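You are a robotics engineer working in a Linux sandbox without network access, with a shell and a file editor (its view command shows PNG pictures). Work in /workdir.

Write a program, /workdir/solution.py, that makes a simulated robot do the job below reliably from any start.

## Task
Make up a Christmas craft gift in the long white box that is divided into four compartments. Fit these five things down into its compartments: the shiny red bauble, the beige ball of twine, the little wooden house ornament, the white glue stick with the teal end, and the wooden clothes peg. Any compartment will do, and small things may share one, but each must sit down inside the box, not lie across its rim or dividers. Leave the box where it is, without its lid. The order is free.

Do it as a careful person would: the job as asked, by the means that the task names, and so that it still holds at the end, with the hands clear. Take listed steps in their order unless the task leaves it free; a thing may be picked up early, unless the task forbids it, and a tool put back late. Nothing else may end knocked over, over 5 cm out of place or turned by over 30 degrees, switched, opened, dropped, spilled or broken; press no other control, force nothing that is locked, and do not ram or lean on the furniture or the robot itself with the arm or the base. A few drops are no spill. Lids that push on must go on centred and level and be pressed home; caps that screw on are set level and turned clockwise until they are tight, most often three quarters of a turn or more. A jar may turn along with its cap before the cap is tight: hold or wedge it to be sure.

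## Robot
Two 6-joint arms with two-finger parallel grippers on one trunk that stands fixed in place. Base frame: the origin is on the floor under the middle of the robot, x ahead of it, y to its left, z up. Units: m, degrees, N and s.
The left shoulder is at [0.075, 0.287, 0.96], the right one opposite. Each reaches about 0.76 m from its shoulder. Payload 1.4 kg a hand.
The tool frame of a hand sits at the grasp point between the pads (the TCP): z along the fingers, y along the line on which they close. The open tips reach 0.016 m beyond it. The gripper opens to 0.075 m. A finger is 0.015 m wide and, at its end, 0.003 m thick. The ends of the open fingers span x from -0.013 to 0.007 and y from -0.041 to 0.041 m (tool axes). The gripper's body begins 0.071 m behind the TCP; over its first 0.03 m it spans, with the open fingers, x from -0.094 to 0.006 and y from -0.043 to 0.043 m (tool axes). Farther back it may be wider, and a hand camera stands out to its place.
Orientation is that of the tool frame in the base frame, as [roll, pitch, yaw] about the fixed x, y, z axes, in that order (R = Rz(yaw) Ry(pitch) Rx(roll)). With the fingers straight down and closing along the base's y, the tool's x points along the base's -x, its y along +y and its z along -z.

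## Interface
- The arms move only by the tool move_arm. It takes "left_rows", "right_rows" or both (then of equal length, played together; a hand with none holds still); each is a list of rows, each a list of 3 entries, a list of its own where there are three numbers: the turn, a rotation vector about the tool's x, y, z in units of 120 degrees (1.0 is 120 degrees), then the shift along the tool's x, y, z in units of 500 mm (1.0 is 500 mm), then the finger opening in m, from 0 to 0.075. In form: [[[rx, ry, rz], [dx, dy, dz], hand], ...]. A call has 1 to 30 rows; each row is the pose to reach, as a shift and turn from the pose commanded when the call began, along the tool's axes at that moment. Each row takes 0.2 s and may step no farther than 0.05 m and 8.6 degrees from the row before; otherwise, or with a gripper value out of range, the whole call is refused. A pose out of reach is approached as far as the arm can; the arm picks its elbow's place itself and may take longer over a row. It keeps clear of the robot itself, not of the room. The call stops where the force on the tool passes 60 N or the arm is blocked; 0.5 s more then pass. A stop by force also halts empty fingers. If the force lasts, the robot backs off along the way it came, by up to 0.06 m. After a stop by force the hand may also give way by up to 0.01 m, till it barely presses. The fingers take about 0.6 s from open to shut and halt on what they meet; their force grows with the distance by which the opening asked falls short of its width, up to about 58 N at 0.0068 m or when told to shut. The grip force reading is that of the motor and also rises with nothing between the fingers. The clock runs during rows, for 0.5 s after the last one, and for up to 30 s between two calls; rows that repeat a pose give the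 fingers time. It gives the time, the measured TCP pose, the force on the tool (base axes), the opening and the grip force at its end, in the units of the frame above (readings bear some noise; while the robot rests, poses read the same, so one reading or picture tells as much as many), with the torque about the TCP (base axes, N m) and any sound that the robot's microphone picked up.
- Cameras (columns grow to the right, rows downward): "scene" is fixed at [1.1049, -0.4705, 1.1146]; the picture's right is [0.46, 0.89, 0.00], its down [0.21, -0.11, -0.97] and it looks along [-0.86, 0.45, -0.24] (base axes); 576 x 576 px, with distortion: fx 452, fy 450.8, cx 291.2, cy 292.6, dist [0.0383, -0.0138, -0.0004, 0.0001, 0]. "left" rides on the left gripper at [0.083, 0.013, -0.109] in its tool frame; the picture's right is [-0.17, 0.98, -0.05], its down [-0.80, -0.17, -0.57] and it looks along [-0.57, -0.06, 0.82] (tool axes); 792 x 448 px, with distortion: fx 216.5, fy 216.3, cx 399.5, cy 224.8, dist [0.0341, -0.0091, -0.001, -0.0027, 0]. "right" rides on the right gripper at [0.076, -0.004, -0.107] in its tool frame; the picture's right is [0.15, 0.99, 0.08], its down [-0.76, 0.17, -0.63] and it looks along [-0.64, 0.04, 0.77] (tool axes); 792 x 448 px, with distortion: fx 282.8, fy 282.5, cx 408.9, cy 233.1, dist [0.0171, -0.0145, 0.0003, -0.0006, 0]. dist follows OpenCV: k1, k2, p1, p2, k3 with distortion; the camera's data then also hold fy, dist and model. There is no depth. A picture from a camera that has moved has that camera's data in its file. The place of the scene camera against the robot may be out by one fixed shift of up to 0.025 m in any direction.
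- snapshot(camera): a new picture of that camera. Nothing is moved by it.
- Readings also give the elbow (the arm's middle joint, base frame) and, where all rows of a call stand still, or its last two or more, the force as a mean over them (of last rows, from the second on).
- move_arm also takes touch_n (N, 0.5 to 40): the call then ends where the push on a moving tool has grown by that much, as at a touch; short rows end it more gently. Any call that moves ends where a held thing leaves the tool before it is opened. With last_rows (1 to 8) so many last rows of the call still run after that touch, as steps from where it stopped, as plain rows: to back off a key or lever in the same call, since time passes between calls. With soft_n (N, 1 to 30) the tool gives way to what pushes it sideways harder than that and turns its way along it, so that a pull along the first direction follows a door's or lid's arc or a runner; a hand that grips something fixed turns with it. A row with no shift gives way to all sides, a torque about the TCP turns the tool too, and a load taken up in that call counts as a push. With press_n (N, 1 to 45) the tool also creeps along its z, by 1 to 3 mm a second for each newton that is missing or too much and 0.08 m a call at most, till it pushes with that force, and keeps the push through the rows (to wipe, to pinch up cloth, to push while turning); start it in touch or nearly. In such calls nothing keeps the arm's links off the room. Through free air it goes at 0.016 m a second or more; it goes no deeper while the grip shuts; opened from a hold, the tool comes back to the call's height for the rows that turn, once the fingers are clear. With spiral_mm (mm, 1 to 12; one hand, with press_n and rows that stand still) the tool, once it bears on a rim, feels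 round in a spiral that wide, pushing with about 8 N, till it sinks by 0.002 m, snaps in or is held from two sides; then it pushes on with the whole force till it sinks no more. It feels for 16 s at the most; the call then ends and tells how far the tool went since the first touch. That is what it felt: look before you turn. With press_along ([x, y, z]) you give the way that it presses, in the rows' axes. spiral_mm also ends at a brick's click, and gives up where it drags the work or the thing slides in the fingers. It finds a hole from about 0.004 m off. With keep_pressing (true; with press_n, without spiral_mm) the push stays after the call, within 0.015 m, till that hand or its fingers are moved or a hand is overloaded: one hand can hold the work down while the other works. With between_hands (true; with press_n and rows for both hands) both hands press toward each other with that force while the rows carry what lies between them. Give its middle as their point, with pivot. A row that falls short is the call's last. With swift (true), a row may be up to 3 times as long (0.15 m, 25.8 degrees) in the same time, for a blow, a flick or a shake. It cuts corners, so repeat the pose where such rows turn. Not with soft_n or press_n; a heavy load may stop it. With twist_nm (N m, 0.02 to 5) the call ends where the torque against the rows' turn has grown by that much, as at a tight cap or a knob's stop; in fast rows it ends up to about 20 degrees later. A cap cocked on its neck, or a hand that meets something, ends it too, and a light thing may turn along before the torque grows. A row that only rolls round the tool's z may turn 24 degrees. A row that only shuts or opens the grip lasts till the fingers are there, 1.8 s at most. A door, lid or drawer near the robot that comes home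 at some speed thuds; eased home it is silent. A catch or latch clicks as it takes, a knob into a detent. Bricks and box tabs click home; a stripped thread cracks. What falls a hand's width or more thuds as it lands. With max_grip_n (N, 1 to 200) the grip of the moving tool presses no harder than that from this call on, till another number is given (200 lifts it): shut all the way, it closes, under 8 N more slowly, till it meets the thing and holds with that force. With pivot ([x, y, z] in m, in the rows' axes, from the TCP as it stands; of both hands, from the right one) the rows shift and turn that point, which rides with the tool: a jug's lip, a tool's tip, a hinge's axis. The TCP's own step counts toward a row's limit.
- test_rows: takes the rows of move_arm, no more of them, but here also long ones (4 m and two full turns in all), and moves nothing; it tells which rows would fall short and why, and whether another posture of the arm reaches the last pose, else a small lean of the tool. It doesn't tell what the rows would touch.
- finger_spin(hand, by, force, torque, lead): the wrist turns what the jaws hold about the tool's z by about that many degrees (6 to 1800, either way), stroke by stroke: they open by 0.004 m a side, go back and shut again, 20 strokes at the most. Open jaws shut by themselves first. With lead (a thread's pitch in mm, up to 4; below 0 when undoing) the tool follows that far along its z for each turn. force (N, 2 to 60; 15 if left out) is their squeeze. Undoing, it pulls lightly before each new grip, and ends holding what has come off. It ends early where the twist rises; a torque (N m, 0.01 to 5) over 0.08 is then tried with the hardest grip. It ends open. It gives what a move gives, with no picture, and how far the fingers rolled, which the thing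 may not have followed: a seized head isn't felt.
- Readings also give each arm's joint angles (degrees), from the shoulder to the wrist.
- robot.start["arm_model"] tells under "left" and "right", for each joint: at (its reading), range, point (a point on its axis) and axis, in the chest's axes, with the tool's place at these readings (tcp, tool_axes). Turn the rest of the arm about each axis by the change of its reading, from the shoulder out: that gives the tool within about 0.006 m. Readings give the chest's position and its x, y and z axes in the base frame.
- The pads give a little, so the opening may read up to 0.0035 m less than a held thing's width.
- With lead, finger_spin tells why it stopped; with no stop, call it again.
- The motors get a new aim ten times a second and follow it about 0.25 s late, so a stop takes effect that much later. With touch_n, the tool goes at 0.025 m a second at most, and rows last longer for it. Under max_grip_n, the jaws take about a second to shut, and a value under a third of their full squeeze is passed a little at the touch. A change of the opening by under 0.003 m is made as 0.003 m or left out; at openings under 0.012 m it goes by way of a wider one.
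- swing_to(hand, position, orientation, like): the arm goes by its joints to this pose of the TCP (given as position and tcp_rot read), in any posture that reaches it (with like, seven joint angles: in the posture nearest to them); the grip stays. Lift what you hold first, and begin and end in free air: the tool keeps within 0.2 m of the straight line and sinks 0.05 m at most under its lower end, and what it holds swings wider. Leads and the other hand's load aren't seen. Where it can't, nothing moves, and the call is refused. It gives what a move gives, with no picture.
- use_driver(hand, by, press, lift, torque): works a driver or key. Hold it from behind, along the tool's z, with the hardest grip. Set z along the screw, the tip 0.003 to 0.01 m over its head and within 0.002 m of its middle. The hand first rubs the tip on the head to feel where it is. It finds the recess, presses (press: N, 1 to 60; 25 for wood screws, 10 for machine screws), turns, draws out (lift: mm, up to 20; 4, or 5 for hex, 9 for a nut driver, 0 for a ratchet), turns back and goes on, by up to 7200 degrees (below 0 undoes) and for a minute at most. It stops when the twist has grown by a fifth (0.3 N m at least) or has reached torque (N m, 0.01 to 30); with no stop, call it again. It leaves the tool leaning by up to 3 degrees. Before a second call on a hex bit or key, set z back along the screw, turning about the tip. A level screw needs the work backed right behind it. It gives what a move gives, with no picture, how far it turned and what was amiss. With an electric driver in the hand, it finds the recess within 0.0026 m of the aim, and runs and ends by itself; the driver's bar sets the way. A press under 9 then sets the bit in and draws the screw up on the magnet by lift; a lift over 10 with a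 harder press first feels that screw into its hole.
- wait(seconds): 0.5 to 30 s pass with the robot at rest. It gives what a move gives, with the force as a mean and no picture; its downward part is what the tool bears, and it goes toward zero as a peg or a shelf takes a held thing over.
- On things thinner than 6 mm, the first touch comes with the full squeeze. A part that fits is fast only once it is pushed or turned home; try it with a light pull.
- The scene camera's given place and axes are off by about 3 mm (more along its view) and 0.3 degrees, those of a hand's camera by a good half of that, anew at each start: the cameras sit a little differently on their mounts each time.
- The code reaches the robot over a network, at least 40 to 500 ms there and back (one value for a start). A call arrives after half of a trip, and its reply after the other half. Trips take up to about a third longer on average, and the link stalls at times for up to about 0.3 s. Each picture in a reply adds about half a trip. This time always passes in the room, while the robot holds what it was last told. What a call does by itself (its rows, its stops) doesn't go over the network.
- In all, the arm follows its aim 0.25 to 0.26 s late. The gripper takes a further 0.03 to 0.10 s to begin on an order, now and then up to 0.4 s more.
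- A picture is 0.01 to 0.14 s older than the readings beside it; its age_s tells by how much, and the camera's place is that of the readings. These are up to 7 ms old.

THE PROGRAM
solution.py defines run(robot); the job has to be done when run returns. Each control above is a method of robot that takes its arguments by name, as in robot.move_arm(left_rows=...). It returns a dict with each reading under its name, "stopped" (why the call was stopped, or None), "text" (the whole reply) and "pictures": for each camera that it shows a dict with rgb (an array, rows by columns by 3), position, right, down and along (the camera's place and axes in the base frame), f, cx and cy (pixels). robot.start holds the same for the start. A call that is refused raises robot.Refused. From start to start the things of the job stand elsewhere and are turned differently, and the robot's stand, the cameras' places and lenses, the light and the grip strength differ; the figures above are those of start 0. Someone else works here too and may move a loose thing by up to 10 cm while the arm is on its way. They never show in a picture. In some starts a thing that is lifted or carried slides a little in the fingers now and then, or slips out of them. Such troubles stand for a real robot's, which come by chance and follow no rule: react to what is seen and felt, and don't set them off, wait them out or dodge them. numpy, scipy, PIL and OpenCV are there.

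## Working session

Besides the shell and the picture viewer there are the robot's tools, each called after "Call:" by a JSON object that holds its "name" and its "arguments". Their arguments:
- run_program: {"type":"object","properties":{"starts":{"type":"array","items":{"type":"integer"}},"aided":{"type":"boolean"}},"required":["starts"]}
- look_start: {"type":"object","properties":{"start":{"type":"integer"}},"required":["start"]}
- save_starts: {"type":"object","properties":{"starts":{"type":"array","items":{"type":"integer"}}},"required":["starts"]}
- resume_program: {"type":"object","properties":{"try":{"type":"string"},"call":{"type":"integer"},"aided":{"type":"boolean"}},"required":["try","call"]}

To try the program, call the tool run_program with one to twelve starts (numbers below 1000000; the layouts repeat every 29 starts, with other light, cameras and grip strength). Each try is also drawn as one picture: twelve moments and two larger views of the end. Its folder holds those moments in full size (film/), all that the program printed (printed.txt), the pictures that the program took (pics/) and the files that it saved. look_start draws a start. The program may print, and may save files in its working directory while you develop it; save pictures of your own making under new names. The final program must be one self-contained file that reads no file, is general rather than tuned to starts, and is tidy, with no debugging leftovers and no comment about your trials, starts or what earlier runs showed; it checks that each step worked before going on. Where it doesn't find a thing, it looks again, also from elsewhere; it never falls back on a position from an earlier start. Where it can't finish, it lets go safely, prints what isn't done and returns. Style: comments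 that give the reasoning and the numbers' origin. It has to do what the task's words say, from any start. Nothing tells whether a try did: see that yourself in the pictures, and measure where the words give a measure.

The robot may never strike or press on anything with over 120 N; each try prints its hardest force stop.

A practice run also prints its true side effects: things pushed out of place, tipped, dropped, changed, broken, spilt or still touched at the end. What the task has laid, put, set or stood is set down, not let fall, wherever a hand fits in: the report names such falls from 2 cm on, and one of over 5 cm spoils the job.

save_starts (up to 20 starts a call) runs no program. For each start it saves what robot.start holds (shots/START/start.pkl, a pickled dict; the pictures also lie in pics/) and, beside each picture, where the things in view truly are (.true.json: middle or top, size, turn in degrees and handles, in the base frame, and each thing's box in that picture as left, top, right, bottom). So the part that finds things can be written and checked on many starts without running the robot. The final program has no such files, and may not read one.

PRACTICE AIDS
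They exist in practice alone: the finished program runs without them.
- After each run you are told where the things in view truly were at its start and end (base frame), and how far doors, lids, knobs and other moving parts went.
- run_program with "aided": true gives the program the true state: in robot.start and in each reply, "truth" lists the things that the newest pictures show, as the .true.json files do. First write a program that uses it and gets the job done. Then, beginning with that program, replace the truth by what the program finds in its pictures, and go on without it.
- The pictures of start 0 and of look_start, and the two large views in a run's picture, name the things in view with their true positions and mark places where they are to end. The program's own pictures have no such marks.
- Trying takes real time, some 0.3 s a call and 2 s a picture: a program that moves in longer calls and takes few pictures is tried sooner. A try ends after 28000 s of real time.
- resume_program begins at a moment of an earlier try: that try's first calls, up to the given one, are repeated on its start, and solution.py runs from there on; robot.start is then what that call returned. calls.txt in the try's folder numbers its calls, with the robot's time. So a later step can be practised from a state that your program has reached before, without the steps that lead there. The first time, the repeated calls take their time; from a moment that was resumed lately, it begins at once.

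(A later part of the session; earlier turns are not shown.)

```bash
cd /workdir && cat parts/50_calib.py parts/60_arm.py
```

```text
# --------------------------------------------------------------- calibration

class Calibration:
    """Where the hands, their cameras and the box truly are.

    The hands lie centimetres and degrees from where they are read, but for steady
    reasons: each link sits a little askew and sags, and so does the camera's mount.
    A Kalman filter learns these flaws from every picture of the box and of the fingers.
    """

    # An arm's flaws: the twists (mm, degrees) of its base, its six links and the camera's
    # mount, and the sag of joints 2 to 5. Their spreads were fitted to pictures of the box.
    ARM_SPREAD = np.r_[np.ravel(np.repeat([MM, DEG], 3) * [
        (6, 6, 6, 0.7, 0.7, 0.7), (0.5, 0.5, 0.5, 0.1, 0.1, 0.1), (2, 2, 2, 0.2, 0.3, 0.2),
        (2, 2, 2, 0.2, 0.3, 0.2), (1, 1, 1, 0.4, 2.3, 0.4), (0.5, 0.5, 0.5, 1.4, 0.1, 0.1),
        (0.7, 0.7, 0.7, 0.1, 0.1, 2.4), (2.5, 2.5, 2.5, 0.25, 0.25, 0.25)]),
        np.array([0.25, 0.25, 0.5, 0.6]) * DEG]
    USUAL = np.r_[np.zeros(4), -1.1, np.zeros(43), 0.5, 0.15, 0.9, 0.8] * DEG
    PART = {"left": np.arange(52), "right": np.arange(52, 104), "box": np.arange(104, 108)}
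    SCATTER = 0.7, 0.1  # mm and degrees that differ from picture to picture
    SURPRISE = 22  # chi-square of six numbers that chance passes once in a thousand

    def __init__(self, start):
        self.mount = {hand: inverse(read_pose(start, hand)) @ View(start["pictures"][hand]).pose
                      for hand in SIDE}
        # The box (x, y, z, heading) is somewhere ahead, on a top of a desk's height.
        self.state = np.r_[self.USUAL, self.USUAL, 0.55, 0, 0.76, 0]
        self.spread = np.diag(np.r_[self.ARM_SPREAD, self.ARM_SPREAD, 0.3, 0.3, 0.015, 3] ** 2)

    def values(self, part, state=None):
        return (self.state if state is None else state)[..., self.PART[part]]

    def box(self, state=None):
        values = self.values("box", state)
        return pose(about(2, values[..., 3]), values[..., :3])

    def tool(self, hand, joints, state=None):
        """The true tool pose at joint readings."""
        flaws, _, sag = np.split(self.values(hand, state), [42, 48], -1)
        slopes = np.cumsum(joints[..., 1:4], -1) - [0, ELBOW_STRAIGHT, 0]
        # A link's weight bends the joints before it; the links get lighter outward.
        load = np.concatenate([np.sin(slopes) @ [[1, 0, 0], [0.6, 0.6, 0], [0.15, 0.15, 1]],
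                               0.5 * np.sin(joints[..., 4:5]) * np.cos(slopes[..., 2:])], -1)
        return forward(hand, joints + (sag * load) @ np.eye(4, 6, 1),
                       flaws.reshape(*flaws.shape[:-1], 7, 6))

    def joints(self, hand, tool, rounds=3):
        """The joint readings at which the tool truly has this pose."""
        joints = backward(hand, tool)
        for _ in range(rounds):
            joints = backward(hand, tool @ inverse(self.tool(hand, joints)) @ forward(hand, joints))
        return joints

    def eye(self, hand, state=None):
        """The camera's pose in the tool's frame."""
        return self.mount[hand] @ twist(self.values(hand, state)[..., 42:48])

    def camera(self, view, state=None):
        return self.tool(view.hand, view.joints, state) @ self.eye(view.hand, state)

    def box_from(self, view):
        """The box's pose in a view's camera frame, as a function of the state."""
        return lambda state: inverse(self.camera(view, state)) @ self.box(state)

    def loosen_box(self, shift, angle):
        """Allow for the box having slid by about so many mm and degrees."""
        index = self.PART["box"]
        self.spread[index, index] += np.array([shift * MM, shift * MM, 0, angle * DEG]) ** 2

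    def loosen_arm(self, hand, share):
        """Give the flaws of the arm's base and links back a share of their spread."""
        index = self.PART[hand][:42]
        self.spread[index, index] += (share * self.ARM_SPREAD[:42]) ** 2

    def linearised(self, predict, state):
        """A predicted pose, the rates of its twist by the state, and its own scatter."""
        poses = predict(state + 1e-6 * np.eye(len(state) + 1, len(state), -1))
        rates = untwist(inverse(poses[0]) @ poses[1:]).T / 1e-6
        return poses[0], rates, covariance(*self.SCATTER, inverse(poses[0]))

    def doubt(self, predict):
        _, rates, scatter = self.linearised(predict, self.state)
        return rates @ self.spread @ rates.T + scatter

    def learn(self, predict, seen, known):
        """Take in a pose seen with the information `known`, unless it is unbelievable."""
        state = self.state
        for _ in range(4):
            expected, rates, scatter = self.linearised(predict, state)
            miss = untwist(inverse(expected) @ seen) + rates @ (state - self.state)
            doubt = rates @ self.spread @ rates.T + scatter + 2 * np.linalg.inv(known + np.eye(6))
            gain = np.linalg.solve(doubt, rates @ self.spread).T
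            state = self.state + gain @ miss
        if miss @ np.linalg.solve(doubt, miss) > self.SURPRISE:
            return False
        self.state, self.spread = state, self.spread - gain @ doubt @ gain.T
        return True

    def sight_fingers(self, view):
        """Learn the camera's mount from the outline of the fingers."""
        view.pose = self.eye(view.hand)
        fingers = gripper_shape(view.gap)
        shifts = grid(*[np.arange(-9, 9.1, 0.75) * MM] * 3)
        where = pose(place=shifts[view.match(fingers, pose()[None], shifts, 1.2)[0].argmax()])
        where, known = fit([view], fingers, where, covariance(3, 0.25, view.pose),
                           (2, 1.5, 1, 1), pose())
        return self.learn(lambda state: inverse(self.eye(view.hand, state)),
                          inverse(view.pose) @ where, known)

    def sight_box(self, view, others=()):
        """Learn from the box's outline about where it is expected. True if it is there,
        False if it is not, None if too little of it is in sight to tell."""
        view.pose, box = self.camera(view), self.box()
        if view.match(BOX, box[None], others=others)[1] < 0.2:
            return None
        self.loosen_arm(view.hand, 0.05)  # the flaws are not all there is: old pictures fade
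        doubt = 2 * self.doubt(self.box_from(view)) + covariance(np.array([1, 1, 0]), 0.2)
        best = fit_box(view, box[None], doubt, box, others)
        if best.clarity < BOX_CLEAR:
            doubt += covariance(5, 0.5)
            poses = box @ twist(RANDOM.multivariate_normal(np.zeros(6), doubt / 2, 300))
            starts = likeliest(view, poses, grid(*[np.arange(-3, 4) * 5 * MM] * 2, [0]), 5)
            farther = fit_box(view, starts, doubt, box, others)
            best = farther if farther.score > 1.15 * best.score else best
        sighting = self.box_from(view), best.seen, best.known
        learnt = best.clarity > BOX_FAINT and self.learn(*sighting)
        if not learnt and best.clarity > BOX_CLEAR and best.score > 0.12:
            # So clear a sight is right: either the box has slid or the filter is too sure.
            self.loosen_box(8, 3)
            self.loosen_arm(view.hand, 0.4)
            learnt = self.learn(*sighting)
        view.pose = self.camera(view)
        return bool(learnt)

    def find_box(self, views, others=()):
        """Search views for the box anywhere in reach; the fullest sight of it counts."""
        fits = []
        for view in views:
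            view.pose = self.camera(view)
            height = self.box()[2, 3]
            middles = grid(np.arange(0.38, 0.76, 0.09), np.arange(-0.27, 0.28, 0.09),
                           height + np.array([-15, 0, 15]) * MM)
            headings = pose(about(2, np.arange(0, 180, 5) * DEG))
            poses = np.concatenate([shifted(headings, middle) for middle in middles])
            starts = likeliest(view, poses, grid(*[np.arange(-7, 8) * 6 * MM] * 2, [0]), 10)
            fits.append((fit_box(view, starts, covariance(20, 4), None, others), view))
            if fits[-1][0].score > BOX_CLEAR:
                break
        best, view = max(fits, key=lambda pair: pair[0].score)
        if best.clarity < BOX_FAINT or best.score < BOX_FAINT / 2:
            return False
        # The box looks the same turned by half a turn: keep the nearer heading.
        flipped = (view.pose @ best.seen)[:3, 0] @ self.box()[:3, 0] < 0
        self.loosen_box(100, 45)
        half_turn = pose(about(2, np.pi * flipped))
        if not self.learn(lambda state: self.box_from(view)(state) @ half_turn,
                          best.seen, best.known):
            return False
        return any([self.sight_box(other, others) for other in views if other is not view])

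    def locate_box(self, views, others):
        """Learn from views of the box: where it was last seen, or else wherever it is."""
        known = self.spread[-1, -1] < (10 * DEG) ** 2
        sights = [self.sight_box(view, others) for view in views if known]
        return sights.count(True) > sights.count(False) or self.find_box(views, others)


# ---------------------------------------------------------------------- arms

TRAVEL_HEIGHT = 115 * MM  # the house's loop, the highest thing in reach, ends at 95 mm
EMPTY_GAP = 4 * MM  # the thinnest thing, the peg, keeps the pads 7 mm apart or more


class Setback(Exception):
    """A step did not go as planned: the hand has to come clear and look again."""


def within_reach(joints):
    """Room (radians) that a posture leaves. A nearly straight elbow follows badly, so
    it counts as ending 10 degrees early."""
    return np.minimum(joint_room(joints), joints[..., 2] - JOINT_LOW[2] - 10 * DEG)


def pointing(hand, place, tilt, heading):
    """A tool pose with the fingers down, tilted away from the arm's base (degrees)."""
    out = np.arctan2(*(place - arm_base(hand)).T[1::-1])
    return pose(about(2, out) @ about(1, np.pi - tilt * DEG) @ about(2, out - heading * DEG), place)


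def drawn_back(tool, rise):
    """A tool pose raised along the pads' plane, so that they pass what lies between them."""
    way = UP - tool[:3, 1] * tool[2, 1]
    return shifted(tool, way * rise / way[2])


class Arm:
    """One arm, moved by true tool poses.

    `goal` is the posture last wanted, `aim` the one commanded for it and `joints` the one
    read. Friction holds each joint a little behind its aim, on the side that it came from
    (`drag`, -1 to 1). What error is left at the tool, `trim` learns and makes good.
    """

    FRICTION = np.array([0.22, 0.45, 0.35, 0.27, 0.12, 0.15]) * DEG  # the measured lag
    PLAY = np.array([0.1, 0, 0, 0, 0, 0]) * DEG  # the part of it that only pictures show

    def __init__(self, robot, hand, calibration):
        self.robot, self.hand, self.calibration = robot, hand, calibration
        self.drag, self.trim, self.opening = np.zeros(6), np.zeros(3), WIDEST
        self.note(robot.start)
        self.aim = self.goal = self.joints
        self.view = None  # the latest picture
        self.load = self.grasp = None  # the thing held, and its pose in the tool's frame

    def note(self, reply):
        self.joints = backward(self.hand, read_pose(reply, self.hand)) - self.PLAY * self.drag
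        self.gap = reply[self.hand + "_finger_gap"]

    def tool(self):
        return self.calibration.tool(self.hand, self.joints)

    def posture(self, tool):
        """Joints for a tool pose; if that is too far, the hand tilts outward till it reaches."""
        out = unit(np.cross(tool[:3, 3] - arm_base(self.hand), UP))
        tilted = pose(turn(np.arange(60)[:, None] * DEG * out) @ tool[:3, :3], tool[:3, 3])
        joints = self.calibration.joints(self.hand, tilted)
        joints[:, 4:] = np.clip(joints[:, 4:], JOINT_LOW[4:] + DEG, JOINT_HIGH[4:] - DEG)
        return joints[np.minimum(within_reach(joints), 0).argmax()]

    def miss(self, tool):
        """The shift and the turn that would bring the hand to its posture for a tool pose."""
        here, there = forward(self.hand, np.array([self.joints, self.posture(tool)]))
        return (there - here)[:3, 3], turn_vector(there[:3, :3] @ here[:3, :3].T)

    def send(self, aims, **options):
        """Command a run of postures, cut into rows of 40 mm and 8 degrees at most."""
        rows = [self.aim]
        for aim in aims:
            fine = forward(self.hand, np.linspace(rows[-1], aim, 21))
            steps = untwist(inverse(fine[:-1]) @ fine[1:])
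            size = np.maximum(norm(steps[:, :3]) / 0.04, norm(steps[:, 3:]) / (8 * DEG)).max()
            rows += list(np.linspace(rows[-1], aim, int(20 * size) + 2)[1:])
        for first in range(0, len(rows) - 1, 30):
            batch = np.array(rows[first:first + 31])
            poses = forward(self.hand, batch)
            options[self.hand + "_rows"] = [
                [list(step[3:] / (120 * DEG)), list(step[:3] / 0.5), float(self.opening)]
                for step in untwist(inverse(poses[0]) @ poses[1:])]
            try:
                reply = self.robot.move_arm(**options)
            except self.robot.Refused as refusal:
                raise Setback(f"a move was refused: {refusal}") from None
            self.note(reply)
            short = reply["stopped"] or any("out of reach" in key for key in reply)
            self.aim = self.joints if short else batch[-1]  # cut short, it holds where it is
            if self.load and self.gap < EMPTY_GAP:
                raise Setback("it slipped out of the fingers")
            if reply["stopped"]:
                raise Setback(f"the {self.hand} arm stopped: {reply['stopped']}")
            if short:
                return

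    def follow(self, tools):
        """Move through some tool poses without a halt."""
        aims = []
        for tool in tools:
            goal = self.posture(shifted(tool, self.trim))
            self.drag = np.clip(self.drag + (goal - self.goal) / (0.25 * DEG), -1, 1)
            self.goal = goal
            aims.append(goal + self.FRICTION * self.drag)
        self.send(aims)

    def step(self, tool, gains=(0.4, 0.4, 0.6)):
        """Move to a nearby pose and learn from the shift that is left, which is returned.
        The soft joints press with 0.45 N a mm, so the trim's limit keeps any push light."""
        self.follow([tool])
        left = self.miss(tool)[0]
        self.trim = np.clip(self.trim + left * gains, -8 * MM, 8 * MM)
        return left

    def line(self, goal, stride):
        """Poses on the straight way from here to a goal."""
        start = self.tool()
        way, swing = (goal - start)[:3, 3], turn_vector(goal[:3, :3] @ start[:3, :3].T)
        shares = np.linspace(0, 1, int(norm(way) / stride) + 2)[1:, None]
        return pose(turn(shares * swing) @ start[:3, :3], start[:3, 3] + shares * way)

    def lift(self, goal):
        self.follow(self.line(goal, 10 * MM))

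    def lower(self, goal, stride=11 * MM):
        """Go down to a pose step by step, or as far as the hand gets; it then eases off."""
        tools = self.line(goal, stride)
        for k, tool in enumerate(tools, 1):
            trim, slack = self.trim, stride / (2 if k < len(tools) else 8)
            if not any(self.step(tool)[2] > -slack for _ in range(3)):
                self.trim = trim
                self.follow([self.tool()])
                return

    def above(self, tool, height):
        """This pose, raised as far as hand and load need to clear a height over the table."""
        for _ in range(3):
            reached = self.calibration.tool(self.hand, self.posture(tool))
            balls = gripper_at(reached, self.gap)
            if self.load:
                balls = np.vstack([balls, balls_at(reached @ self.grasp, self.load.balls)])
            lack = self.calibration.box()[2, 3] + height - (balls[:, 2] - balls[:, 3]).min()
            tool = shifted(tool, max(lack, 0) * UP)
        return tool

    def rise(self):
        """Go straight up till hand and load are over everything."""
        high = self.above(self.tool(), TRAVEL_HEIGHT)
        if self.miss(high)[0][2] > 8 * MM:
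            self.lift(high)

    def travel(self, goal):
        """Go over everything to a goal, or to the place above it."""
        self.rise()
        end = self.posture(self.above(goal, TRAVEL_HEIGHT))
        path = self.calibration.tool(self.hand, np.linspace(self.joints, end, 6)[1:])
        self.follow([self.above(tool, TRAVEL_HEIGHT) for tool in path])

    def reach(self, tool):
        """Go to a pose just over the things. True if the hand was nearly there."""
        shift, swing = self.miss(tool)
        if norm(shift[:2]) > 25 * MM or norm(swing) > 12 * DEG:
            self.travel(tool)
        self.lower(tool, 22 * MM)
        for _ in range(3):
            if norm(self.miss(tool)[0][:2]) > 1.2 * MM:
                self.step(tool, (0.4, 0.4, 0))  # in height, friction would only make it hunt
        if norm(self.miss(tool)[0] * (1, 1, 0.5)) > 10 * MM:
            raise Setback("something is in the hand's way")
        return norm(shift[:2]) < 10 * MM and abs(shift[2]) < 25 * MM and norm(swing) < 8 * DEG

    def grip(self, opening, **options):
        self.opening = np.clip(opening, 0, WIDEST)
        self.send([self.aim] * 3, **options)

    def look(self):
        """A picture from this hand, with the posture at which it was taken."""
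        picture = self.robot.snapshot(camera=self.hand)["pictures"][self.hand]
        view = self.view = View(picture, self.hand, self.gap)
        read = view.pose @ inverse(self.calibration.mount[self.hand])
        view.joints = backward(self.hand, read) - self.PLAY * self.drag
        return view
```

```bash
cd /workdir && cat parts/70_plan.py
```

```text
# ------------------------------------------------------------------ planning
# The fingers flare to 10 cm, the compartments are 6.5 cm wide and the far ones lie at
# the end of the arms' reach. So grip and resting place are chosen together, by a random
# search for the least risk. Room is reckoned with balls, as rows of (x, y, z, radius).

PICK_PLAY, RELEASE_PLAY = 20 * MM, 8 * MM  # opening beyond a thing's width
GENTLE_FALL = 15 * MM  # from 2 cm on a thing counts as let fall


def past_corner(a, b):
    """Signed distance from the quarter plane in which a and b are both negative."""
    return np.where(np.minimum(a, b) > 0, np.sqrt(a * a + b * b), np.maximum(a, b))


def slot_sides(slot):
    """Where compartment 0 to 3 begins and ends along the box."""
    low = np.where(slot > 0, (slot - 2) * DIVIDER_PITCH + DIVIDER / 2, WALL - BOX_X)
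    high = np.where(slot < 3, (slot - 1) * DIVIDER_PITCH - DIVIDER / 2, BOX_X - WALL)
    return np.float32(low * MM), np.float32(high * MM)


def slot_at(place):
    """The compartment at a place in the box's frame; None beside the box."""
    if abs(place[0]) < BOX_X * MM and abs(place[1]) < BOX_Y * MM:
        return np.clip(np.floor(place[0] / (DIVIDER_PITCH * MM)) + 2, 0, 3)
    return None


def box_room(balls, slot=None):
    """Clearance of balls (box frame) that come down beside the box or into a compartment."""
    x, y, z, radius = np.moveaxis(balls, -1, 0)
    z = z - 2 * MM  # a finger's edge dips between two of its balls
    over_rim = z - BOX_TOP * MM
    beside = past_corner(abs(x) - BOX_X * MM, abs(y) - BOX_Y * MM)
    room = past_corner(beside, over_rim)
    if slot is not None:
        low, high = slot_sides(np.asarray(slot)[..., None])
        within = np.minimum(past_corner(-beside - WALL * MM, over_rim),
                            past_corner(np.minimum(x - low, high - x), z - DIVIDER_TOP * MM))
        # Only the hand's large parts may hang outside: a wall could pass between small balls.
        room = np.where(radius > 14 * MM, np.maximum(within, room), within)
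    return (room - radius).min(-1)


def ball_room(coming, lying):
    """Clearance of balls (..., n, 4) that come from above to balls (m, 4) that lie there."""
    room = np.full(coming.shape[:-1], np.float32(0.1))
    if len(lying):
        outside = np.maximum((lying[:, :3] - lying[:, 3:]).min(0) - UP - coming[..., :3],
                             coming[..., :3] - (lying[:, :3] + lying[:, 3:]).max(0))
        near = outside.max(-1) < coming[..., 3] + 15 * MM
        x, y, z, radius = coming[near].T.copy()
        room[near] = np.min([np.sqrt((x - a) ** 2 + (y - b) ** 2 + np.maximum(z - c, 0) ** 2) - r
                             for a, b, c, r in np.float32(lying)], 0) - radius
    return room.min(-1)


def risk(room):
    """1 at a touch, falling off with 2.5 mm, which is about how exactly the hand moves."""
    depth = -np.asarray(room, float) / (2.5 * MM)
    return np.where(depth < 0, np.exp(np.minimum(depth, 0)), (1 + depth) ** 2)


def reach_risk(calibration, hand, tool):
    """Risk of a tool pose, and of the last 15 mm down to it; a degree counts as 1 mm."""
    room = np.minimum(*[within_reach(calibration.joints(hand, shifted(tool, rise * UP), 1))
                        for rise in (0, 0.015)])
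    joints = backward(hand, tool)
    too_far = norm((forward(hand, joints) - tool)[..., :3, 3])
    # Past 50 degrees of tilt the forearm comes down among the things on the table.
    flat = np.maximum(np.arccos(-0.999 * tool[..., 2, 2]) - 50 * DEG, 0) / (15 * DEG)
    # With the elbow under 45 degrees, the hand's height scatters by 5 mm and more.
    shaky = 0.3 * ramp(joints[..., 2], 50 * DEG, 25 * DEG)
    return risk(room / DEG * MM - too_far) + flat ** 2 + shaky + 0.5 * (1 + tool[..., 2, 2])


Way = namedtuple("Way", "risk side slot genes opening pick grasp spot lying coming")


def among(ways, index):
    return Way(*[field[index] for field in ways])


class Planner:
    """The ways to take one thing from where it lies and set it into the box.

    A way has the fingers' opening and the tool's pose at the pick, the thing's pose in
    the tool's frame (`grasp`) and in the box's at the release (`spot`), and the balls of
    the thing (`lying`) and of thing and gripper (`coming`) there. It is made from 16
    genes between -1 and 1: eight for the grip and eight for the spot.
    """

    def __init__(self, calibration, thing, where, around):
        self.calibration, self.thing, self.where = calibration, thing, where
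        self.around = around  # the balls of each other thing, in the box's frame
        self.reserved = []  # those of the things and grippers that are still to come
        self.held = None  # once gripped: the grasp, and the gap between the pads

    def grips(self, hand, genes):
        """For genes of grips: risk, opening, tool pose, grasp and the width held."""
        thing, rotation = self.thing, self.where[:3, :3]
        heading, cant, lean, slide, climb, bite, skew, tip = genes.T
        across = (about(2, np.pi * heading) @ about(0, 45 * DEG * cant))[:, :, 1] @ rotation
        if len(thing.flats):
            across = thing.flats[(across @ thing.flats.T).argmax(1)]
        spans = across @ thing.body.corners.T
        width, middle = np.ptp(spans, axis=1), (spans.max(1) + spans.min(1)) / 2
        point = np.c_[slide, 0 * slide, np.maximum(climb, 0) * abs(across[:, 1])] * thing.slide
        point += across * (middle - (point * across).sum(1))[:, None]
        y = across @ rotation.T
        x = unit(np.cross(UP + 1e-6, y))
        upright = pose(np.stack([x, y, np.cross(x, y)], -1), apply(self.where, point))
        bite = thing.bite + (3 + 7 * bite) * MM
        # The pad's middle line runs back from the tip by 0.3 mm for each mm up.
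        leaning = (pose(about(1, -(10 + 65 * lean) * DEG))
                   @ pose(place=np.c_[MM + 0.3 * bite, 0 * bite, bite - 16 * MM]))
        grasp = inverse(upright @ leaning) @ self.where
        # The hand may come askew: the light thing then turns square to the pads as they shut.
        tool = upright @ pose(about(2, 30 * DEG * skew ** 3) @ about(0, 30 * DEG * tip ** 3)) @ leaning
        needed = 2 * abs(apply(inverse(tool) @ self.where, thing.shape.corners)[..., 1]).max(1)
        opening = np.minimum(needed + PICK_PLAY, WIDEST)

        to_box = inverse(self.calibration.box())
        gripper = gripper_at(to_box @ tool, opening)
        risks = (reach_risk(self.calibration, hand, tool) + risk(bite - thing.bite + 4 * MM)
                 + risk(2 * (gripper[..., 2] - gripper[..., 3]).min(1) + 4 * MM)
                 + risk(box_room(gripper, slot_at((to_box @ self.where)[:3, 3])))
                 + sum(risk(ball_room(gripper, balls) - 3 * MM) for balls in self.around)
                 + 0.05 * slide ** 2 + (point[:, 2] / (30 * MM)) ** 2 + 0.3 * y[:, 2] ** 2
                 + 2 * skew ** 4 + 6 * tip ** 4)
        if len(thing.loop):
            x, y, z, radius = np.moveaxis(balls_at(grasp, thing.loop), -1, 0)
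            # Distance from a shut finger: from its tip, its front, its slanting back, its pad.
            off = np.max([z - 16 * MM, x - 7 * MM, 0.62 * z - 0.79 * x - 16.5 * MM,
                          width[:, None] / 2 - abs(y)], 0)
            risks += risk((np.minimum(off, z + 66 * MM) - radius).min(1) + 2 * MM)
        return risks, opening, tool, grasp, width

    def ways(self, hand, genes):
        thing, box = self.thing, self.calibration.box()
        if self.held:
            grasp, width = (np.repeat([value], len(genes), 0) for value in self.held)
            risks, opening, pick = 0, width, self.where @ inverse(grasp)
        else:
            risks, opening, pick, grasp, width = self.grips(hand, genes[:, :8])
        sway, (heading, drop, slot, along, across) = genes[:, 8:11], genes[:, 11:].T
        slot = np.floor(1.999 * slot + 2)
        spot = pose(about(2, np.pi * heading) @ self.where[:3, :3] @ turn(sway * thing.sway))
        balls = balls_at(spot, thing.balls)
        least = (balls[..., :3] - balls[..., 3:]).min(1).T
        most = (balls[..., :3] + balls[..., 3:]).max(1).T
        inner = (BOX_Y - WALL) * MM
        for k, share, (low, high) in (0, along, slot_sides(slot)), (1, across, (-inner, inner)):
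            spot[:, k, 3] = ((1 - share) * (low - least[k]) + (1 + share) * (high - most[k])) / 2
        spot[:, 2, 3] = FLOOR * MM - least[2] + (drop + 1) ** 2 * 9 * MM
        rest = FLOOR * MM - (thing.body.corners @ self.where[2, :3]).min()
        fall = np.maximum(spot[:, 2, 3] - rest, 0)
        place = spot @ inverse(grasp)
        lying, gripper = balls_at(spot, thing.balls), gripper_at(place, width + RELEASE_PLAY)
        coming = np.concatenate([lying, gripper], 1)
        # A finger that grazes a wall only nudges the box; a thing on its top edge is stuck.
        risks = (risks + reach_risk(self.calibration, hand, box @ place)
                 + risk(box_room(lying, slot) + MM) + risk(box_room(gripper, slot) + 2 * MM)
                 + risk((gripper[..., 2] - gripper[..., 3]).min(1) + 3 * MM)
                 + sum(risk(ball_room(coming, balls)) for balls in self.around)
                 + sum(risk(ball_room(lying * [1, 1, -1, 1], balls * [1, 1, -1, 1]))
                       for balls in self.reserved)
                 + 0.3 * fall / GENTLE_FALL + (fall / GENTLE_FALL) ** 3 + 0.05 * (sway ** 2).sum(1))
        if thing is BAUBLE:  # its loop has to end under the dividers' tops, too
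            risks += risk(DIVIDER_TOP * MM + fall - lying[:, 1:, 2].max(1))
        return Way(risks, np.full(len(genes), SIDE[hand]), slot, genes, opening, pick, grasp, spot,
                   lying, coming)

    def search(self, hand, seeds=np.zeros((0, 16)), slot=None, rounds=30):
        """The least risky way for each of 15 parts of each compartment (or of one), best
        first. Keeping them all lets things make room for each other."""
        genes = np.vstack([seeds, RANDOM.uniform(-1, 1, (1500, 16))])
        kept, kept_risks = np.zeros((0, 16)), np.zeros(0)
        for scale in np.geomspace(0.4, 0.08, rounds):
            if slot is not None:
                genes[:, 13] = (slot - 1.5) / 2
            risks = np.r_[kept_risks, self.ways(hand, genes).risk]
            genes, risks = np.vstack([kept, genes])[risks.argsort()], np.sort(risks)
            parts = np.floor((0.9995 * genes[:, 13:] + 1) / 2 * [4, 3, 5]) @ [15, 5, 1]
            first = np.sort(np.unique(parts, return_index=True)[1])
            kept, kept_risks = genes[first], risks[first]
            odds = 1 / (kept_risks + 1)
            genes = kept[RANDOM.choice(len(kept), 500, p=odds / odds.sum())]
            genes += (RANDOM.normal(0, scale, genes.shape) * RANDOM.exponential(1, (500, 1))
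                      * (RANDOM.random(genes.shape) < 0.3))
            genes[:, [0, 11]] = wrap(np.pi * genes[:, [0, 11]]) / np.pi
            genes = np.clip(genes, -1, 1)
        return self.ways(hand, kept)

    def revise(self, hand, way):
        """A way brought up to date; if it has grown riskier, the best one in its compartment."""
        same = among(self.ways(hand, way.genes[None]), 0)
        if same.risk < way.risk + 0.3:
            return same
        return among(self.search(hand, way.genes[None], way.slot), 0)


def arrange(options):
    """One way for each thing, in their order, so that together they risk least."""
    beam = [(0.0, [])]
    for ways in options:
        longer = []
        for total, chosen in beam:
            risks = total + ways.risk + sum(risk(ball_room(ways.coming, way.lying))
                                            + 0.1 * (ways.slot == way.slot) for way in chosen)
            longer += [(risks[k], chosen + [among(ways, k)]) for k in np.argsort(risks)[:25]]
        longer.sort(key=lambda entry: entry[0])
        # No more than four alike in their compartments, or these would crowd out the rest.
        beam, counts = [], Counter()
        for total, chosen in longer:
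            slots = tuple(way.slot for way in chosen)
            counts[slots] += 1
            if counts[slots] <= (4 if len(chosen) > 1 else 15) and len(beam) < 120:
                beam.append((total, chosen))
    return beam[0]
```

```bash
cd /workdir && cat parts/80_job.py; cat dev/trace.py
```

```text
# --------------------------------------------------------------------- scene

TABLE = np.array([(0.25, -0.6), (0.8, 0.6)])  # the part of it that the arms can reach
# True sights have a likeness of 0.65 to 1.3, false ones mostly under 0.5.
SURE, LIKELY, FAINT = 0.75, 0.5, 0.3


class Scene:
    """What the pictures have shown: each thing's pose, with the box's pose at that time."""

    def __init__(self, calibration):
        self.calibration, self.places = calibration, {}

    def note(self, thing, where):
        self.places[thing] = where, self.calibration.box()

    def where(self, thing):
        """What lies in the box has gone along with it. What lies on the table only follows
        the box's height, by which the table's is known."""
        (where, then), now = self.places[thing], self.calibration.box()
        if slot_at((inverse(then) @ where)[:3, 3]) is None:
            return shifted(where, (now - then)[2, 3] * UP)
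        return now @ inverse(then) @ where

    def in_box(self, thing):
        return inverse(self.calibration.box()) @ self.where(thing)

    def bodies(self, but=None):
        return [(thing.body, self.where(thing)) for thing in self.places if thing is not but]

    def around(self, thing):
        return [balls_at(self.in_box(other), other.balls) for other in self.places
                if other is not thing]

    def seated(self, thing):
        """Whether a thing is down in a compartment: it reaches the lower half of it, and its
        body ends within 1 cm of the rim (the twine and the house are nearly as tall)."""
        if thing not in self.places or slot_at(self.in_box(thing)[:3, 3]) is None:
            return False
        heights = apply(self.in_box(thing), thing.body.corners)[:, 2] / MM
        return heights.min() < DIVIDER_TOP / 2 and heights.max() < BOX_TOP + 10

    def look(self, arm, fingers=False):
        """Take a picture and learn from it how the hand holds its load."""
        view = arm.look()
        if fingers:
            self.calibration.sight_fingers(view)
        view.pose = self.calibration.eye(arm.hand)
        view.blank(gripper_shape(view.gap), pose())
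        if arm.load:
            arm.grasp = in_hand(view, arm.load, arm.grasp)
            view.blank(arm.load.body, arm.grasp)
        return view

    def watch(self, arm):
        """A picture, and whether it shows the box where it should be (None: it cannot tell)."""
        view = self.look(arm)
        return view, self.calibration.sight_box(view, self.bodies(arm.load))

    def candidates(self, thing, views, reach, others):
        """Batches of rough poses with their odds. The usual come first: where it was, and
        the usual way up on the table or the box's floor. A thing that has fallen may also
        lie on another face, or across the dividers or the rim."""
        box = self.calibration.box()
        corners = TABLE if reach is None else self.where(thing)[:2, 3] + [[-reach], [reach]]
        middles = cells(*corners)
        beside = (abs(apply(inverse(box), middles)[:, :2]) - (BOX_X * MM, BOX_Y * MM)).max(1)
        for level in FLOOR, DIVIDER_TOP, BOX_TOP:
            def ground(place):
                inside = slot_at(apply(inverse(box), place[None])[0]) is not None
                return box[2, 3] + inside * level * MM

            for k, rests in enumerate(thing.rests):
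                poses = search(views, thing, middles[(beside < CELL / 2) | (level == FLOOR)],
                               rests, ground, others)
                if thing in self.places:
                    last = self.where(thing)
                    rest = rests[np.einsum("nij,ij->n", rests[:, :3, :3], last[:3, :3]).argmax()]
                    poses.append(shifted(rest, [*last[:2, 3], ground(last[:3, 3])]))
                yield (0.85 if k or level != FLOOR else 1), poses

    def find(self, thing, views, reach=None, least=LIKELY):
        """Search views for a thing, within `reach` of its last place or on the whole table.
        Returns its likeness, and notes its place if that is enough."""
        for view in views:
            view.pose = self.calibration.camera(view)
        others = [(BOX, self.calibration.box())] + self.bodies(thing)
        best, found = 0, None
        for odds, poses in self.candidates(thing, views, reach, others):
            for where in poses:
                where = refined(views, thing, where, others)
                score = odds * likeness(views, thing, where, others)
                if score > best:
                    best, found = score, where
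            if best > SURE:
                break
        if best > least:
            before = self.where(thing) if thing in self.places else None
            self.note(thing, with_loop(views, found, others, before) if thing is BAUBLE else found)
        return best


# ----------------------------------------------------------------------- job

# For the left hand (the right one mirrors them): x, y, z, tilt, heading. From 25 cm over
# the table the three lookouts cover this arm's half of it.
PARKED = 0.25, 0.48, 1.02, 0, 0
LOOKOUTS = np.array([(0.33, 0.25, 1.02, 0, -10), (0.46, 0.24, 1.0, 5, -15), (0.39, 0.07, 1.0, 0, 0)])
# For what they miss: lookouts farther out, and then nearer in and from the side.
ELSEWHERE = np.array([[(0.42, 0.42, 1.0, 10, 10), (0.54, 0.22, 0.98, 20, 0), (0.46, 0.03, 0.98, 15, -40)],
                      [(0.28, 0.42, 0.98, 0, 30), (0.3, 0.12, 0.98, 0, -60), (0.44, 0.16, 0.98, 5, -70)]])
FREE_AIR = (0.28, -0.48, 0), (0.6, 0.48, 2)  # between the trunk and the table's decorations
TRIES = 6  # for each thing
AWKWARD, HOPELESS = 10, 60  # risks that stand for an overlap of about 5 and 17 mm


def station(arm, x, y, z, tilt, heading):
    side = SIDE[arm.hand]
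    return pointing(arm.hand, np.array([x, side * y, z]), tilt, side * heading)


class Job:
    def __init__(self, robot):
        self.calibration = Calibration(robot.start)
        self.scene = Scene(self.calibration)
        self.arms = {side: Arm(robot, hand, self.calibration) for hand, side in SIDE.items()}
        self.seeds, self.tries = {}, Counter()

    def park(self, but=None):
        for arm in self.arms.values():
            if arm is not but and norm(arm.miss(station(arm, *PARKED))[0]) > 0.04:
                arm.travel(station(arm, *PARKED))

    def overlook(self, arm, lookouts):
        """Pictures from one arm's lookouts, and whether the box was found in them."""
        self.park(but=arm)
        views = []
        for lookout in lookouts:
            arm.travel(station(arm, *lookout))
            views.insert(0, self.scene.look(arm, fingers=not arm.load))
        return views, self.calibration.locate_box(views, self.scene.bodies(arm.load))

    def vantage(self, arm, thing, views):
        """The tool pose from which the camera sees most of a thing, and not as in `views`."""
        where, box = self.scene.where(thing), self.calibration.box()
        *offsets, tilt, heading = RANDOM.uniform(
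            (-0.15, -0.15, 0.14, -15, -90), (0.15, 0.15, 0.22, 35, 90), (1500, 5)).T
        places = np.clip(np.transpose(offsets) + (*where[:2, 3], box[2, 3]), *FREE_AIR)
        tools = pointing(arm.hand, places, tilt, heading)
        joints = self.calibration.joints(arm.hand, tools)
        cameras = tools @ self.calibration.eye(arm.hand)
        eyes, points = cameras[:, None, :3, 3], apply(where, RANDOM.choice(thing.body.corners, 12))
        hidden = np.any([shape.hides(apply(inverse(at), points), apply(inverse(at), eyes))
                         for shape, at in [(BOX, box)] + self.scene.bodies(thing)], 0)
        framed = arm.view.shows(arm.view.pixels(apply(inverse(cameras), where[:3, 3] + 0.05 * CORE)))
        faults = (hidden.mean(1) + 2 * (~framed).mean(1) + 2 * norm(eyes[:, 0] - where[:3, 3])
                  + sum(ramp(norm(eyes[:, 0] - view.pose[:3, 3]), 0.08, 0) for view in views)
                  + 0.1 * norm(joints - arm.joints) + 5 * (within_reach(joints) < 2 * DEG))
        return tools[faults.argmin()]

    def look_for(self, arm, thing):
        """Find a thing at or near its last place, looking from up to three sides."""
        self.park(but=arm)
        arm.opening, views = WIDEST, []
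        for _ in range(3):
            arm.travel(self.vantage(arm, thing, views))
            views.append(self.scene.watch(arm)[0])
            # Someone may have moved it by 10 cm, or it has rolled.
            if any(self.scene.find(thing, views[-1:], reach, SURE) > SURE
                   for reach in (CELL, 3 * CELL)):
                return True
        return self.scene.find(thing, views, 4 * CELL) > LIKELY

    def make_out(self, thing, views):
        """Find a thing in views of the whole table; a doubtful find gets a closer look."""
        known = dict(self.scene.places)
        score = self.scene.find(thing, views, least=FAINT)
        if FAINT < score <= SURE:
            nearer = self.arms[1 if self.scene.where(thing)[1, 3] > 0 else -1]
            if not self.look_for(nearer, thing):
                self.scene.places = known
                return False
        return score > FAINT

    def survey(self, things):
        """Search the whole table for the box and these things, if need be from elsewhere."""
        box_seen = False
        for lookouts in LOOKOUTS, *ELSEWHERE:
            views, found = zip(*[self.overlook(arm, lookouts) for arm in self.arms.values()])
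            if any(found):
                box_seen = True
                things = [thing for thing in things if not self.make_out(thing, sum(views, []))]
                if not things:
                    return
        if not box_seen:
            raise Setback("the box is not to be seen")

    def plan(self, things):
        """The planner and way for the next of the things, leaving room for the others."""
        choices = []
        for thing in things:
            planner = Planner(self.calibration, thing, self.scene.where(thing),
                              self.scene.around(thing))
            ways = []
            for hand in SIDE:
                ways.append(planner.search(hand, self.seeds.get((thing, hand), np.zeros((0, 16)))))
                self.seeds[thing, hand] = ways[-1].genes
            choices.append((planner, Way(*map(np.concatenate, zip(*ways)))))
        # What is awkward to get at waits till its neighbours are out of the way.
        choices.sort(key=lambda choice: max(choice[1].risk.min(), AWKWARD))
        planners, options = zip(*choices)
        first, *later = arrange(options)[1]
        planners[0].reserved = [way.coming for way in later]
        return planners[0], first

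    def take(self, arm, planner, way):
        """Close in on a thing, looking at each stage, and grip it."""
        thing, views = planner.thing, []
        arm.opening = WIDEST
        arm.travel(way.pick @ pose(place=(0, 0, -0.14)))
        for _ in range(5):
            views.append(self.scene.watch(arm)[0])
            # The newest picture has to show it by itself; all of them together place it best.
            if any(self.scene.find(thing, some, 20 * MM) < LIKELY for some in (views[-1:], views)):
                raise Setback("it is not where it was")
            planner.where = self.scene.where(thing)
            way = planner.revise(arm.hand, way)
            arm.opening = way.opening
            top = apply(planner.where, thing.shape.corners)[:, 2].max()
            if arm.reach(drawn_back(way.pick, top + 30 * MM - way.pick[2, 3])) and len(views) > 1:
                break
        arm.lower(way.pick)
        if norm(arm.miss(way.pick)[0]) > 5 * MM:
            raise Setback("the fingers did not get down beside it")
        arm.grip(0, max_grip_n=thing.force)
        width = np.ptp(apply(way.grasp, thing.body.corners)[:, 1])
        if not -8 * MM < arm.gap - width < 5 * MM:  # the pads give by up to 3.5 mm
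            arm.grip(way.opening)
            raise Setback("the fingers did not shut on it as they should")
        arm.load, arm.grasp = thing, way.grasp
        self.scene.look(arm)
        return way

    def line_up(self, arm, planner, way):
        """Hold the load just over its compartment, and correct by what the camera shows of
        both till nothing is left to correct. Returns the way and the pose to let go at."""
        limit = way.risk + AWKWARD
        for looks in range(6):
            place = self.calibration.box() @ way.spot @ inverse(arm.grasp)
            if arm.reach(arm.above(place, (BOX_TOP + 16) * MM)) and looks:
                return way, place
            lost = self.scene.watch(arm)[1] is False
            if lost and not self.overlook(arm, LOOKOUTS)[1]:
                raise Setback("the box is not where it was")
            planner.held, planner.around = (arm.grasp, arm.gap), self.scene.around(arm.load)
            way = planner.revise(arm.hand, way)
            if way.risk > limit:
                raise Setback("it does not fit in as it is held")
        raise Setback("it could not be lined up with its compartment")

    def set_down(self, arm, planner, way):
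        """Lower the load into its compartment, and let go only once it is down."""
        for _ in range(3):
            way, place = self.line_up(arm, planner, way)
            arm.lower(place)
            where = arm.tool() @ arm.grasp
            lowest = apply(inverse(self.calibration.box()) @ where, arm.load.body.corners)[:, 2].min()
            self.calibration.loosen_box(3, 1)  # a graze on the way down shifts the light box
            if lowest < FLOOR * MM + GENTLE_FALL or norm(arm.miss(place)[0]) < 4 * MM:
                self.scene.note(arm.load, where)
                self.let_go(arm)
                return
            arm.rise()
        raise Setback("it did not go down into its compartment")

    def let_go(self, arm):
        """Open just enough to be free of the load, and draw the fingers out."""
        if arm.load:
            arm.load, held = None, arm.gap
            for _ in range(4):
                arm.grip(held + RELEASE_PLAY)
                # Fingers that have opened against two walls would lift the box with them,
                # so they shut again by the least step that the gripper makes.
                arm.grip(arm.gap - 3.3 * MM)
                if arm.gap > held + 3 * MM:  # the pads spring back by 2 mm
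                    break
                arm.lift(drawn_back(arm.tool(), 6 * MM))
        arm.lift(drawn_back(arm.tool(), 45 * MM))
        arm.rise()

    def come_clear(self, arm):
        """After a setback: put what is still held back where it came from, and rise."""
        if arm.load and arm.gap > EMPTY_GAP:
            with suppress(Setback):
                back = self.scene.where(arm.load) @ inverse(arm.grasp)
                arm.reach(arm.above(back, 30 * MM))
                arm.lower(back)
        if arm.load:
            self.scene.note(arm.load, arm.tool() @ arm.grasp)
        self.let_go(arm)

    def attempt(self, things):
        """Try to put the next of the things in, and see where it is afterwards."""
        planner, way = self.plan(things)
        thing, arm = planner.thing, self.arms[way.side]
        self.tries[thing] += 1
        self.park(but=arm)
        try:
            if way.risk > HOPELESS:
                raise Setback("there is no safe way to take it and put it in")
            self.set_down(arm, planner, self.take(arm, planner, way))
        except Setback as setback:
            print(f"The {thing.name}: {setback}.")
            self.come_clear(arm)
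        if not self.look_for(arm, thing):
            # What was let go at a compartment's floor may just be hidden by its walls.
            if not self.scene.seated(thing):
                del self.scene.places[thing]
            self.survey([thing])

    def undone(self):
        return [thing for thing in THINGS if not self.scene.seated(thing)]

    def do(self):
        self.survey(self.undone()[::-1])  # the large things first, as they hide others
        while things := [thing for thing in self.undone()
                         if thing in self.scene.places and self.tries[thing] < TRIES]:
            self.attempt(things)
        self.park()


def run(robot):
    job = Job(robot)
    for _ in range(3):
        try:
            for arm in job.arms.values():
                if arm.load:
                    job.come_clear(arm)
            job.do()
            break
        except Setback as setback:
            print(f"Starting afresh: {setback}.")
    for thing in job.undone():
        print(f"Not done: the {thing.name} is not in the box.")
    if not job.undone():
        print("All five things sit in the box's compartments.")
# ---- development tracing (not part of the final program)
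import resource,builtins,pickle,time,traceback
np.set_printoptions(precision=1,suppress=True,linewidth=220)
_LOG=open('log.txt','w',buffering=1);_REC=[];_S={'n':0,'pic':0,'t':0,'truth':{}}
def _log(*a):
    m=resource.getrusage(0).ru_maxrss>>10
    if m>_S.get('m',0)+20: _S['m']=m;builtins.print(f"[{_S['n']} {_S['t']:.0f}s] MEM",m,file=_LOG)
    builtins.print(f"[{_S['n']} {_S['t']:.0f}s]",*a,file=_LOG)
def print(*a): _log('PRINT',*a);builtins.print(*a)
_LONG={'box':'divided bauble box',TWINE:'ball of twine',HOUSE:'wooden house ornament',BAUBLE:'boxed bauble',GLUE:'glue stick',PEG:'clothes peg'}
def _a(T): return f'tilt{np.arccos(-T[2,2]*.9999)/DEG:3.0f} cant{np.arcsin(T[2,1])/DEG:4.0f} lean{np.arctan2(-T[2,0],-T[2,2])/DEG:4.0f}'
def _p(T): return f"{T[:3,3]/MM} rpy{Rotation.from_matrix(T[:3,:3]).as_euler('xyz',degrees=True).round()}"
def _w(w): return f"{'LR'[int(w.side<0)]}{w.slot:.0f} risk {w.risk:.1f} pick {_a(w.pick)} sk{(30*w.genes[6:8]**3).round()} grasp {w.grasp[:3,3]/MM} place {_a(w.spot@inverse(w.grasp))} spot {_p(w.spot)} room {box_room(w.lying,w.slot)/MM:.0f} {box_room(w.coming[len(w.lying):],w.slot)/MM:.0f}"
class _Robot:
    def __init__(s,r): s.r=r;s.start=r.start;s.Refused=r.Refused;_REC.append(r.start);_S['truth'].update({t['name']:t for t in r.start.get('truth',[])})
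    def move_arm(s,**k):
        o=s.r.move_arm(**k);_S['n']+=1;_S['t']=o['t'];_S['last']=o;_REC.append({a:b for a,b in o.items() if a not in('truth',) and (a!='text' or o['stopped'])})
        odd={a:b for a,b in o.items() if b and a not in('t','text','truth','pictures') and not a.startswith(('left_','right_','chest')) and 'allow a turn' not in a}
        if odd:_log('ODD',odd)
        return o
    def snapshot(s,**k):
        if _S['n']>560: raise KeyError('too long')
        o=s.r.snapshot(**k);_S['n']+=1;_S['pic']+=1;_REC.append(o);_S['truth'].update({t['name']:t for t in o.get('truth',[])});return o
def _wrap(owner,name,after):
    f=getattr(owner,name) if owner else globals()[name]
    def g(*a,**k):
        t=time.process_time();r=f(*a,**k);_S['dt']=time.process_time()-t;after(r,*a,**k);return r
    setattr(owner,name,g) if owner else globals().__setitem__(name,g)
def _draw(view,items,name):
    im=cv2.resize(view.rgb[...,::-1],None,fx=1.5,fy=1.5,interpolation=cv2.INTER_CUBIC)
    for sh,T,col in items:
        _,P,px,st=view.outline(sh,T[None])
        for p,s,z in zip(px,st,P[:,2]):
            a=((p-s*.25+.5)*1.5-.5)*16;b=((p+s*.25+.5)*1.5-.5)*16
            if z>.02 and abs(a).max()<1e6: cv2.line(im,tuple(int(x) for x in a),tuple(int(x) for x in b),col,1,cv2.LINE_AA,4)
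    cv2.imwrite(name,im)
def _follow(r,s,postures,**k):
    B=inverse(s.calibration.box());T=s.tool();G=postures[-1]
    _log('   mv',s.hand[0],'at',(B@T)[:3,3]/MM,'err',(B@T-B@G)[:3,3]/MM,'F',_S['last'][s.hand+'_ft_force'],f'gap {s.gap/MM:.1f}','trim',s.trim/MM,f'j3 {s.joints[2]/DEG:.0f}')
def _send(r,s,aims,**k): _AIMS.append((_S['n'],s.hand,np.array(aims),s.aim,s.goal,s.drag,s.joints,s.trim,s.load and s.load.name))
_AIMS=[]
def _look(v,s):
    v.n=_S['n'];_log(f'  pic {v.n}',s.hand,_a(s.tool()))
def _sight(r,s,v,others=()):
    m=np.ravel(v.match(BOX,s.box()[None],others=others))
    _log(f'  box in pic {v.n}',r,f'{m[0]/(m[1]+.01):.2f} seen {m[1]:.2f}',s.state[-4:-1]/MM,round(s.state[-1]/DEG,1));_draw(v,[(BOX,s.box(),(255,0,0))]+[(a,b,(0,255,255)) for a,b in others],f'b{v.n:03d}.jpg')
def _find(r,s,th,views,*a,**k):
    _log(f' find {th.name} {[v.n for v in views]} {a} -> {r:.2f}',_p(s.in_box(th)) if th in s.places else None,f"{_S['dt']:.0f}s")
    if th in s.places and len(views)<5:
        for v in views:_draw(v,[(th.shape,s.where(th),(0,255,0))],f'f{v.n:03d}.jpg')
def _inhand(r,v,th,g):
    m=np.ravel(v.match(th.body,r[None],blur=.8))
    _log(f'  in hand pic {v.n} {m[0]/(m[1]+.1)/th.outline:.2f} seen {m[1]:.2f} moved',(r-g)[:3,3]/MM,turn_vector(r[:3,:3]@g[:3,:3].T)/DEG);_draw(v,[(th.shape,g,(0,0,255)),(th.shape,r,(0,255,0))],f'h{v.n:03d}.jpg')
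_wrap(Arm,'send',_send);_wrap(Arm,'follow',_follow);_wrap(Arm,'look',_look);_wrap(Calibration,'sight_box',_sight);_wrap(Scene,'find',_find);_wrap(None,'in_hand',_inhand)
_wrap(Arm,'lower',lambda r,s,g,*a:_log('  lower',a,'miss',s.miss(g)[0]/MM))
_wrap(Arm,'grip',lambda r,s,o,**k:_log(f'  grip {o/MM:.1f} gap {s.gap/MM:.1f}',_S['last'][s.hand+'_grip_force'],'at',(inverse(s.calibration.box())@s.tool())[:3,3]/MM))
_wrap(Planner,'revise',lambda r,s,h,w,**k:_log(' revise',f"{_S['dt']:.0f}s",_w(r)))
_wrap(None,'arrange',lambda r,o:[_log(f'PLAN {r[0]:.1f}',_w(w)) for w in r[1]])
_wrap(Calibration,'find_box',lambda r,s,*a:_log(' find_box',r,f"{_S['dt']:.0f}s"))
_run=run
def run(robot):
    t=time.time()
    try:_run(_Robot(robot))
    except Exception: print(traceback.format_exc())
    finally:
        _log(f'END real {time.time()-t:.0f}s cpu {time.process_time():.0f}s pics',_S['pic']);pickle.dump(_AIMS,open('aims.pkl','wb'));pickle.dump(_REC,open('rec.pkl','wb'))
```

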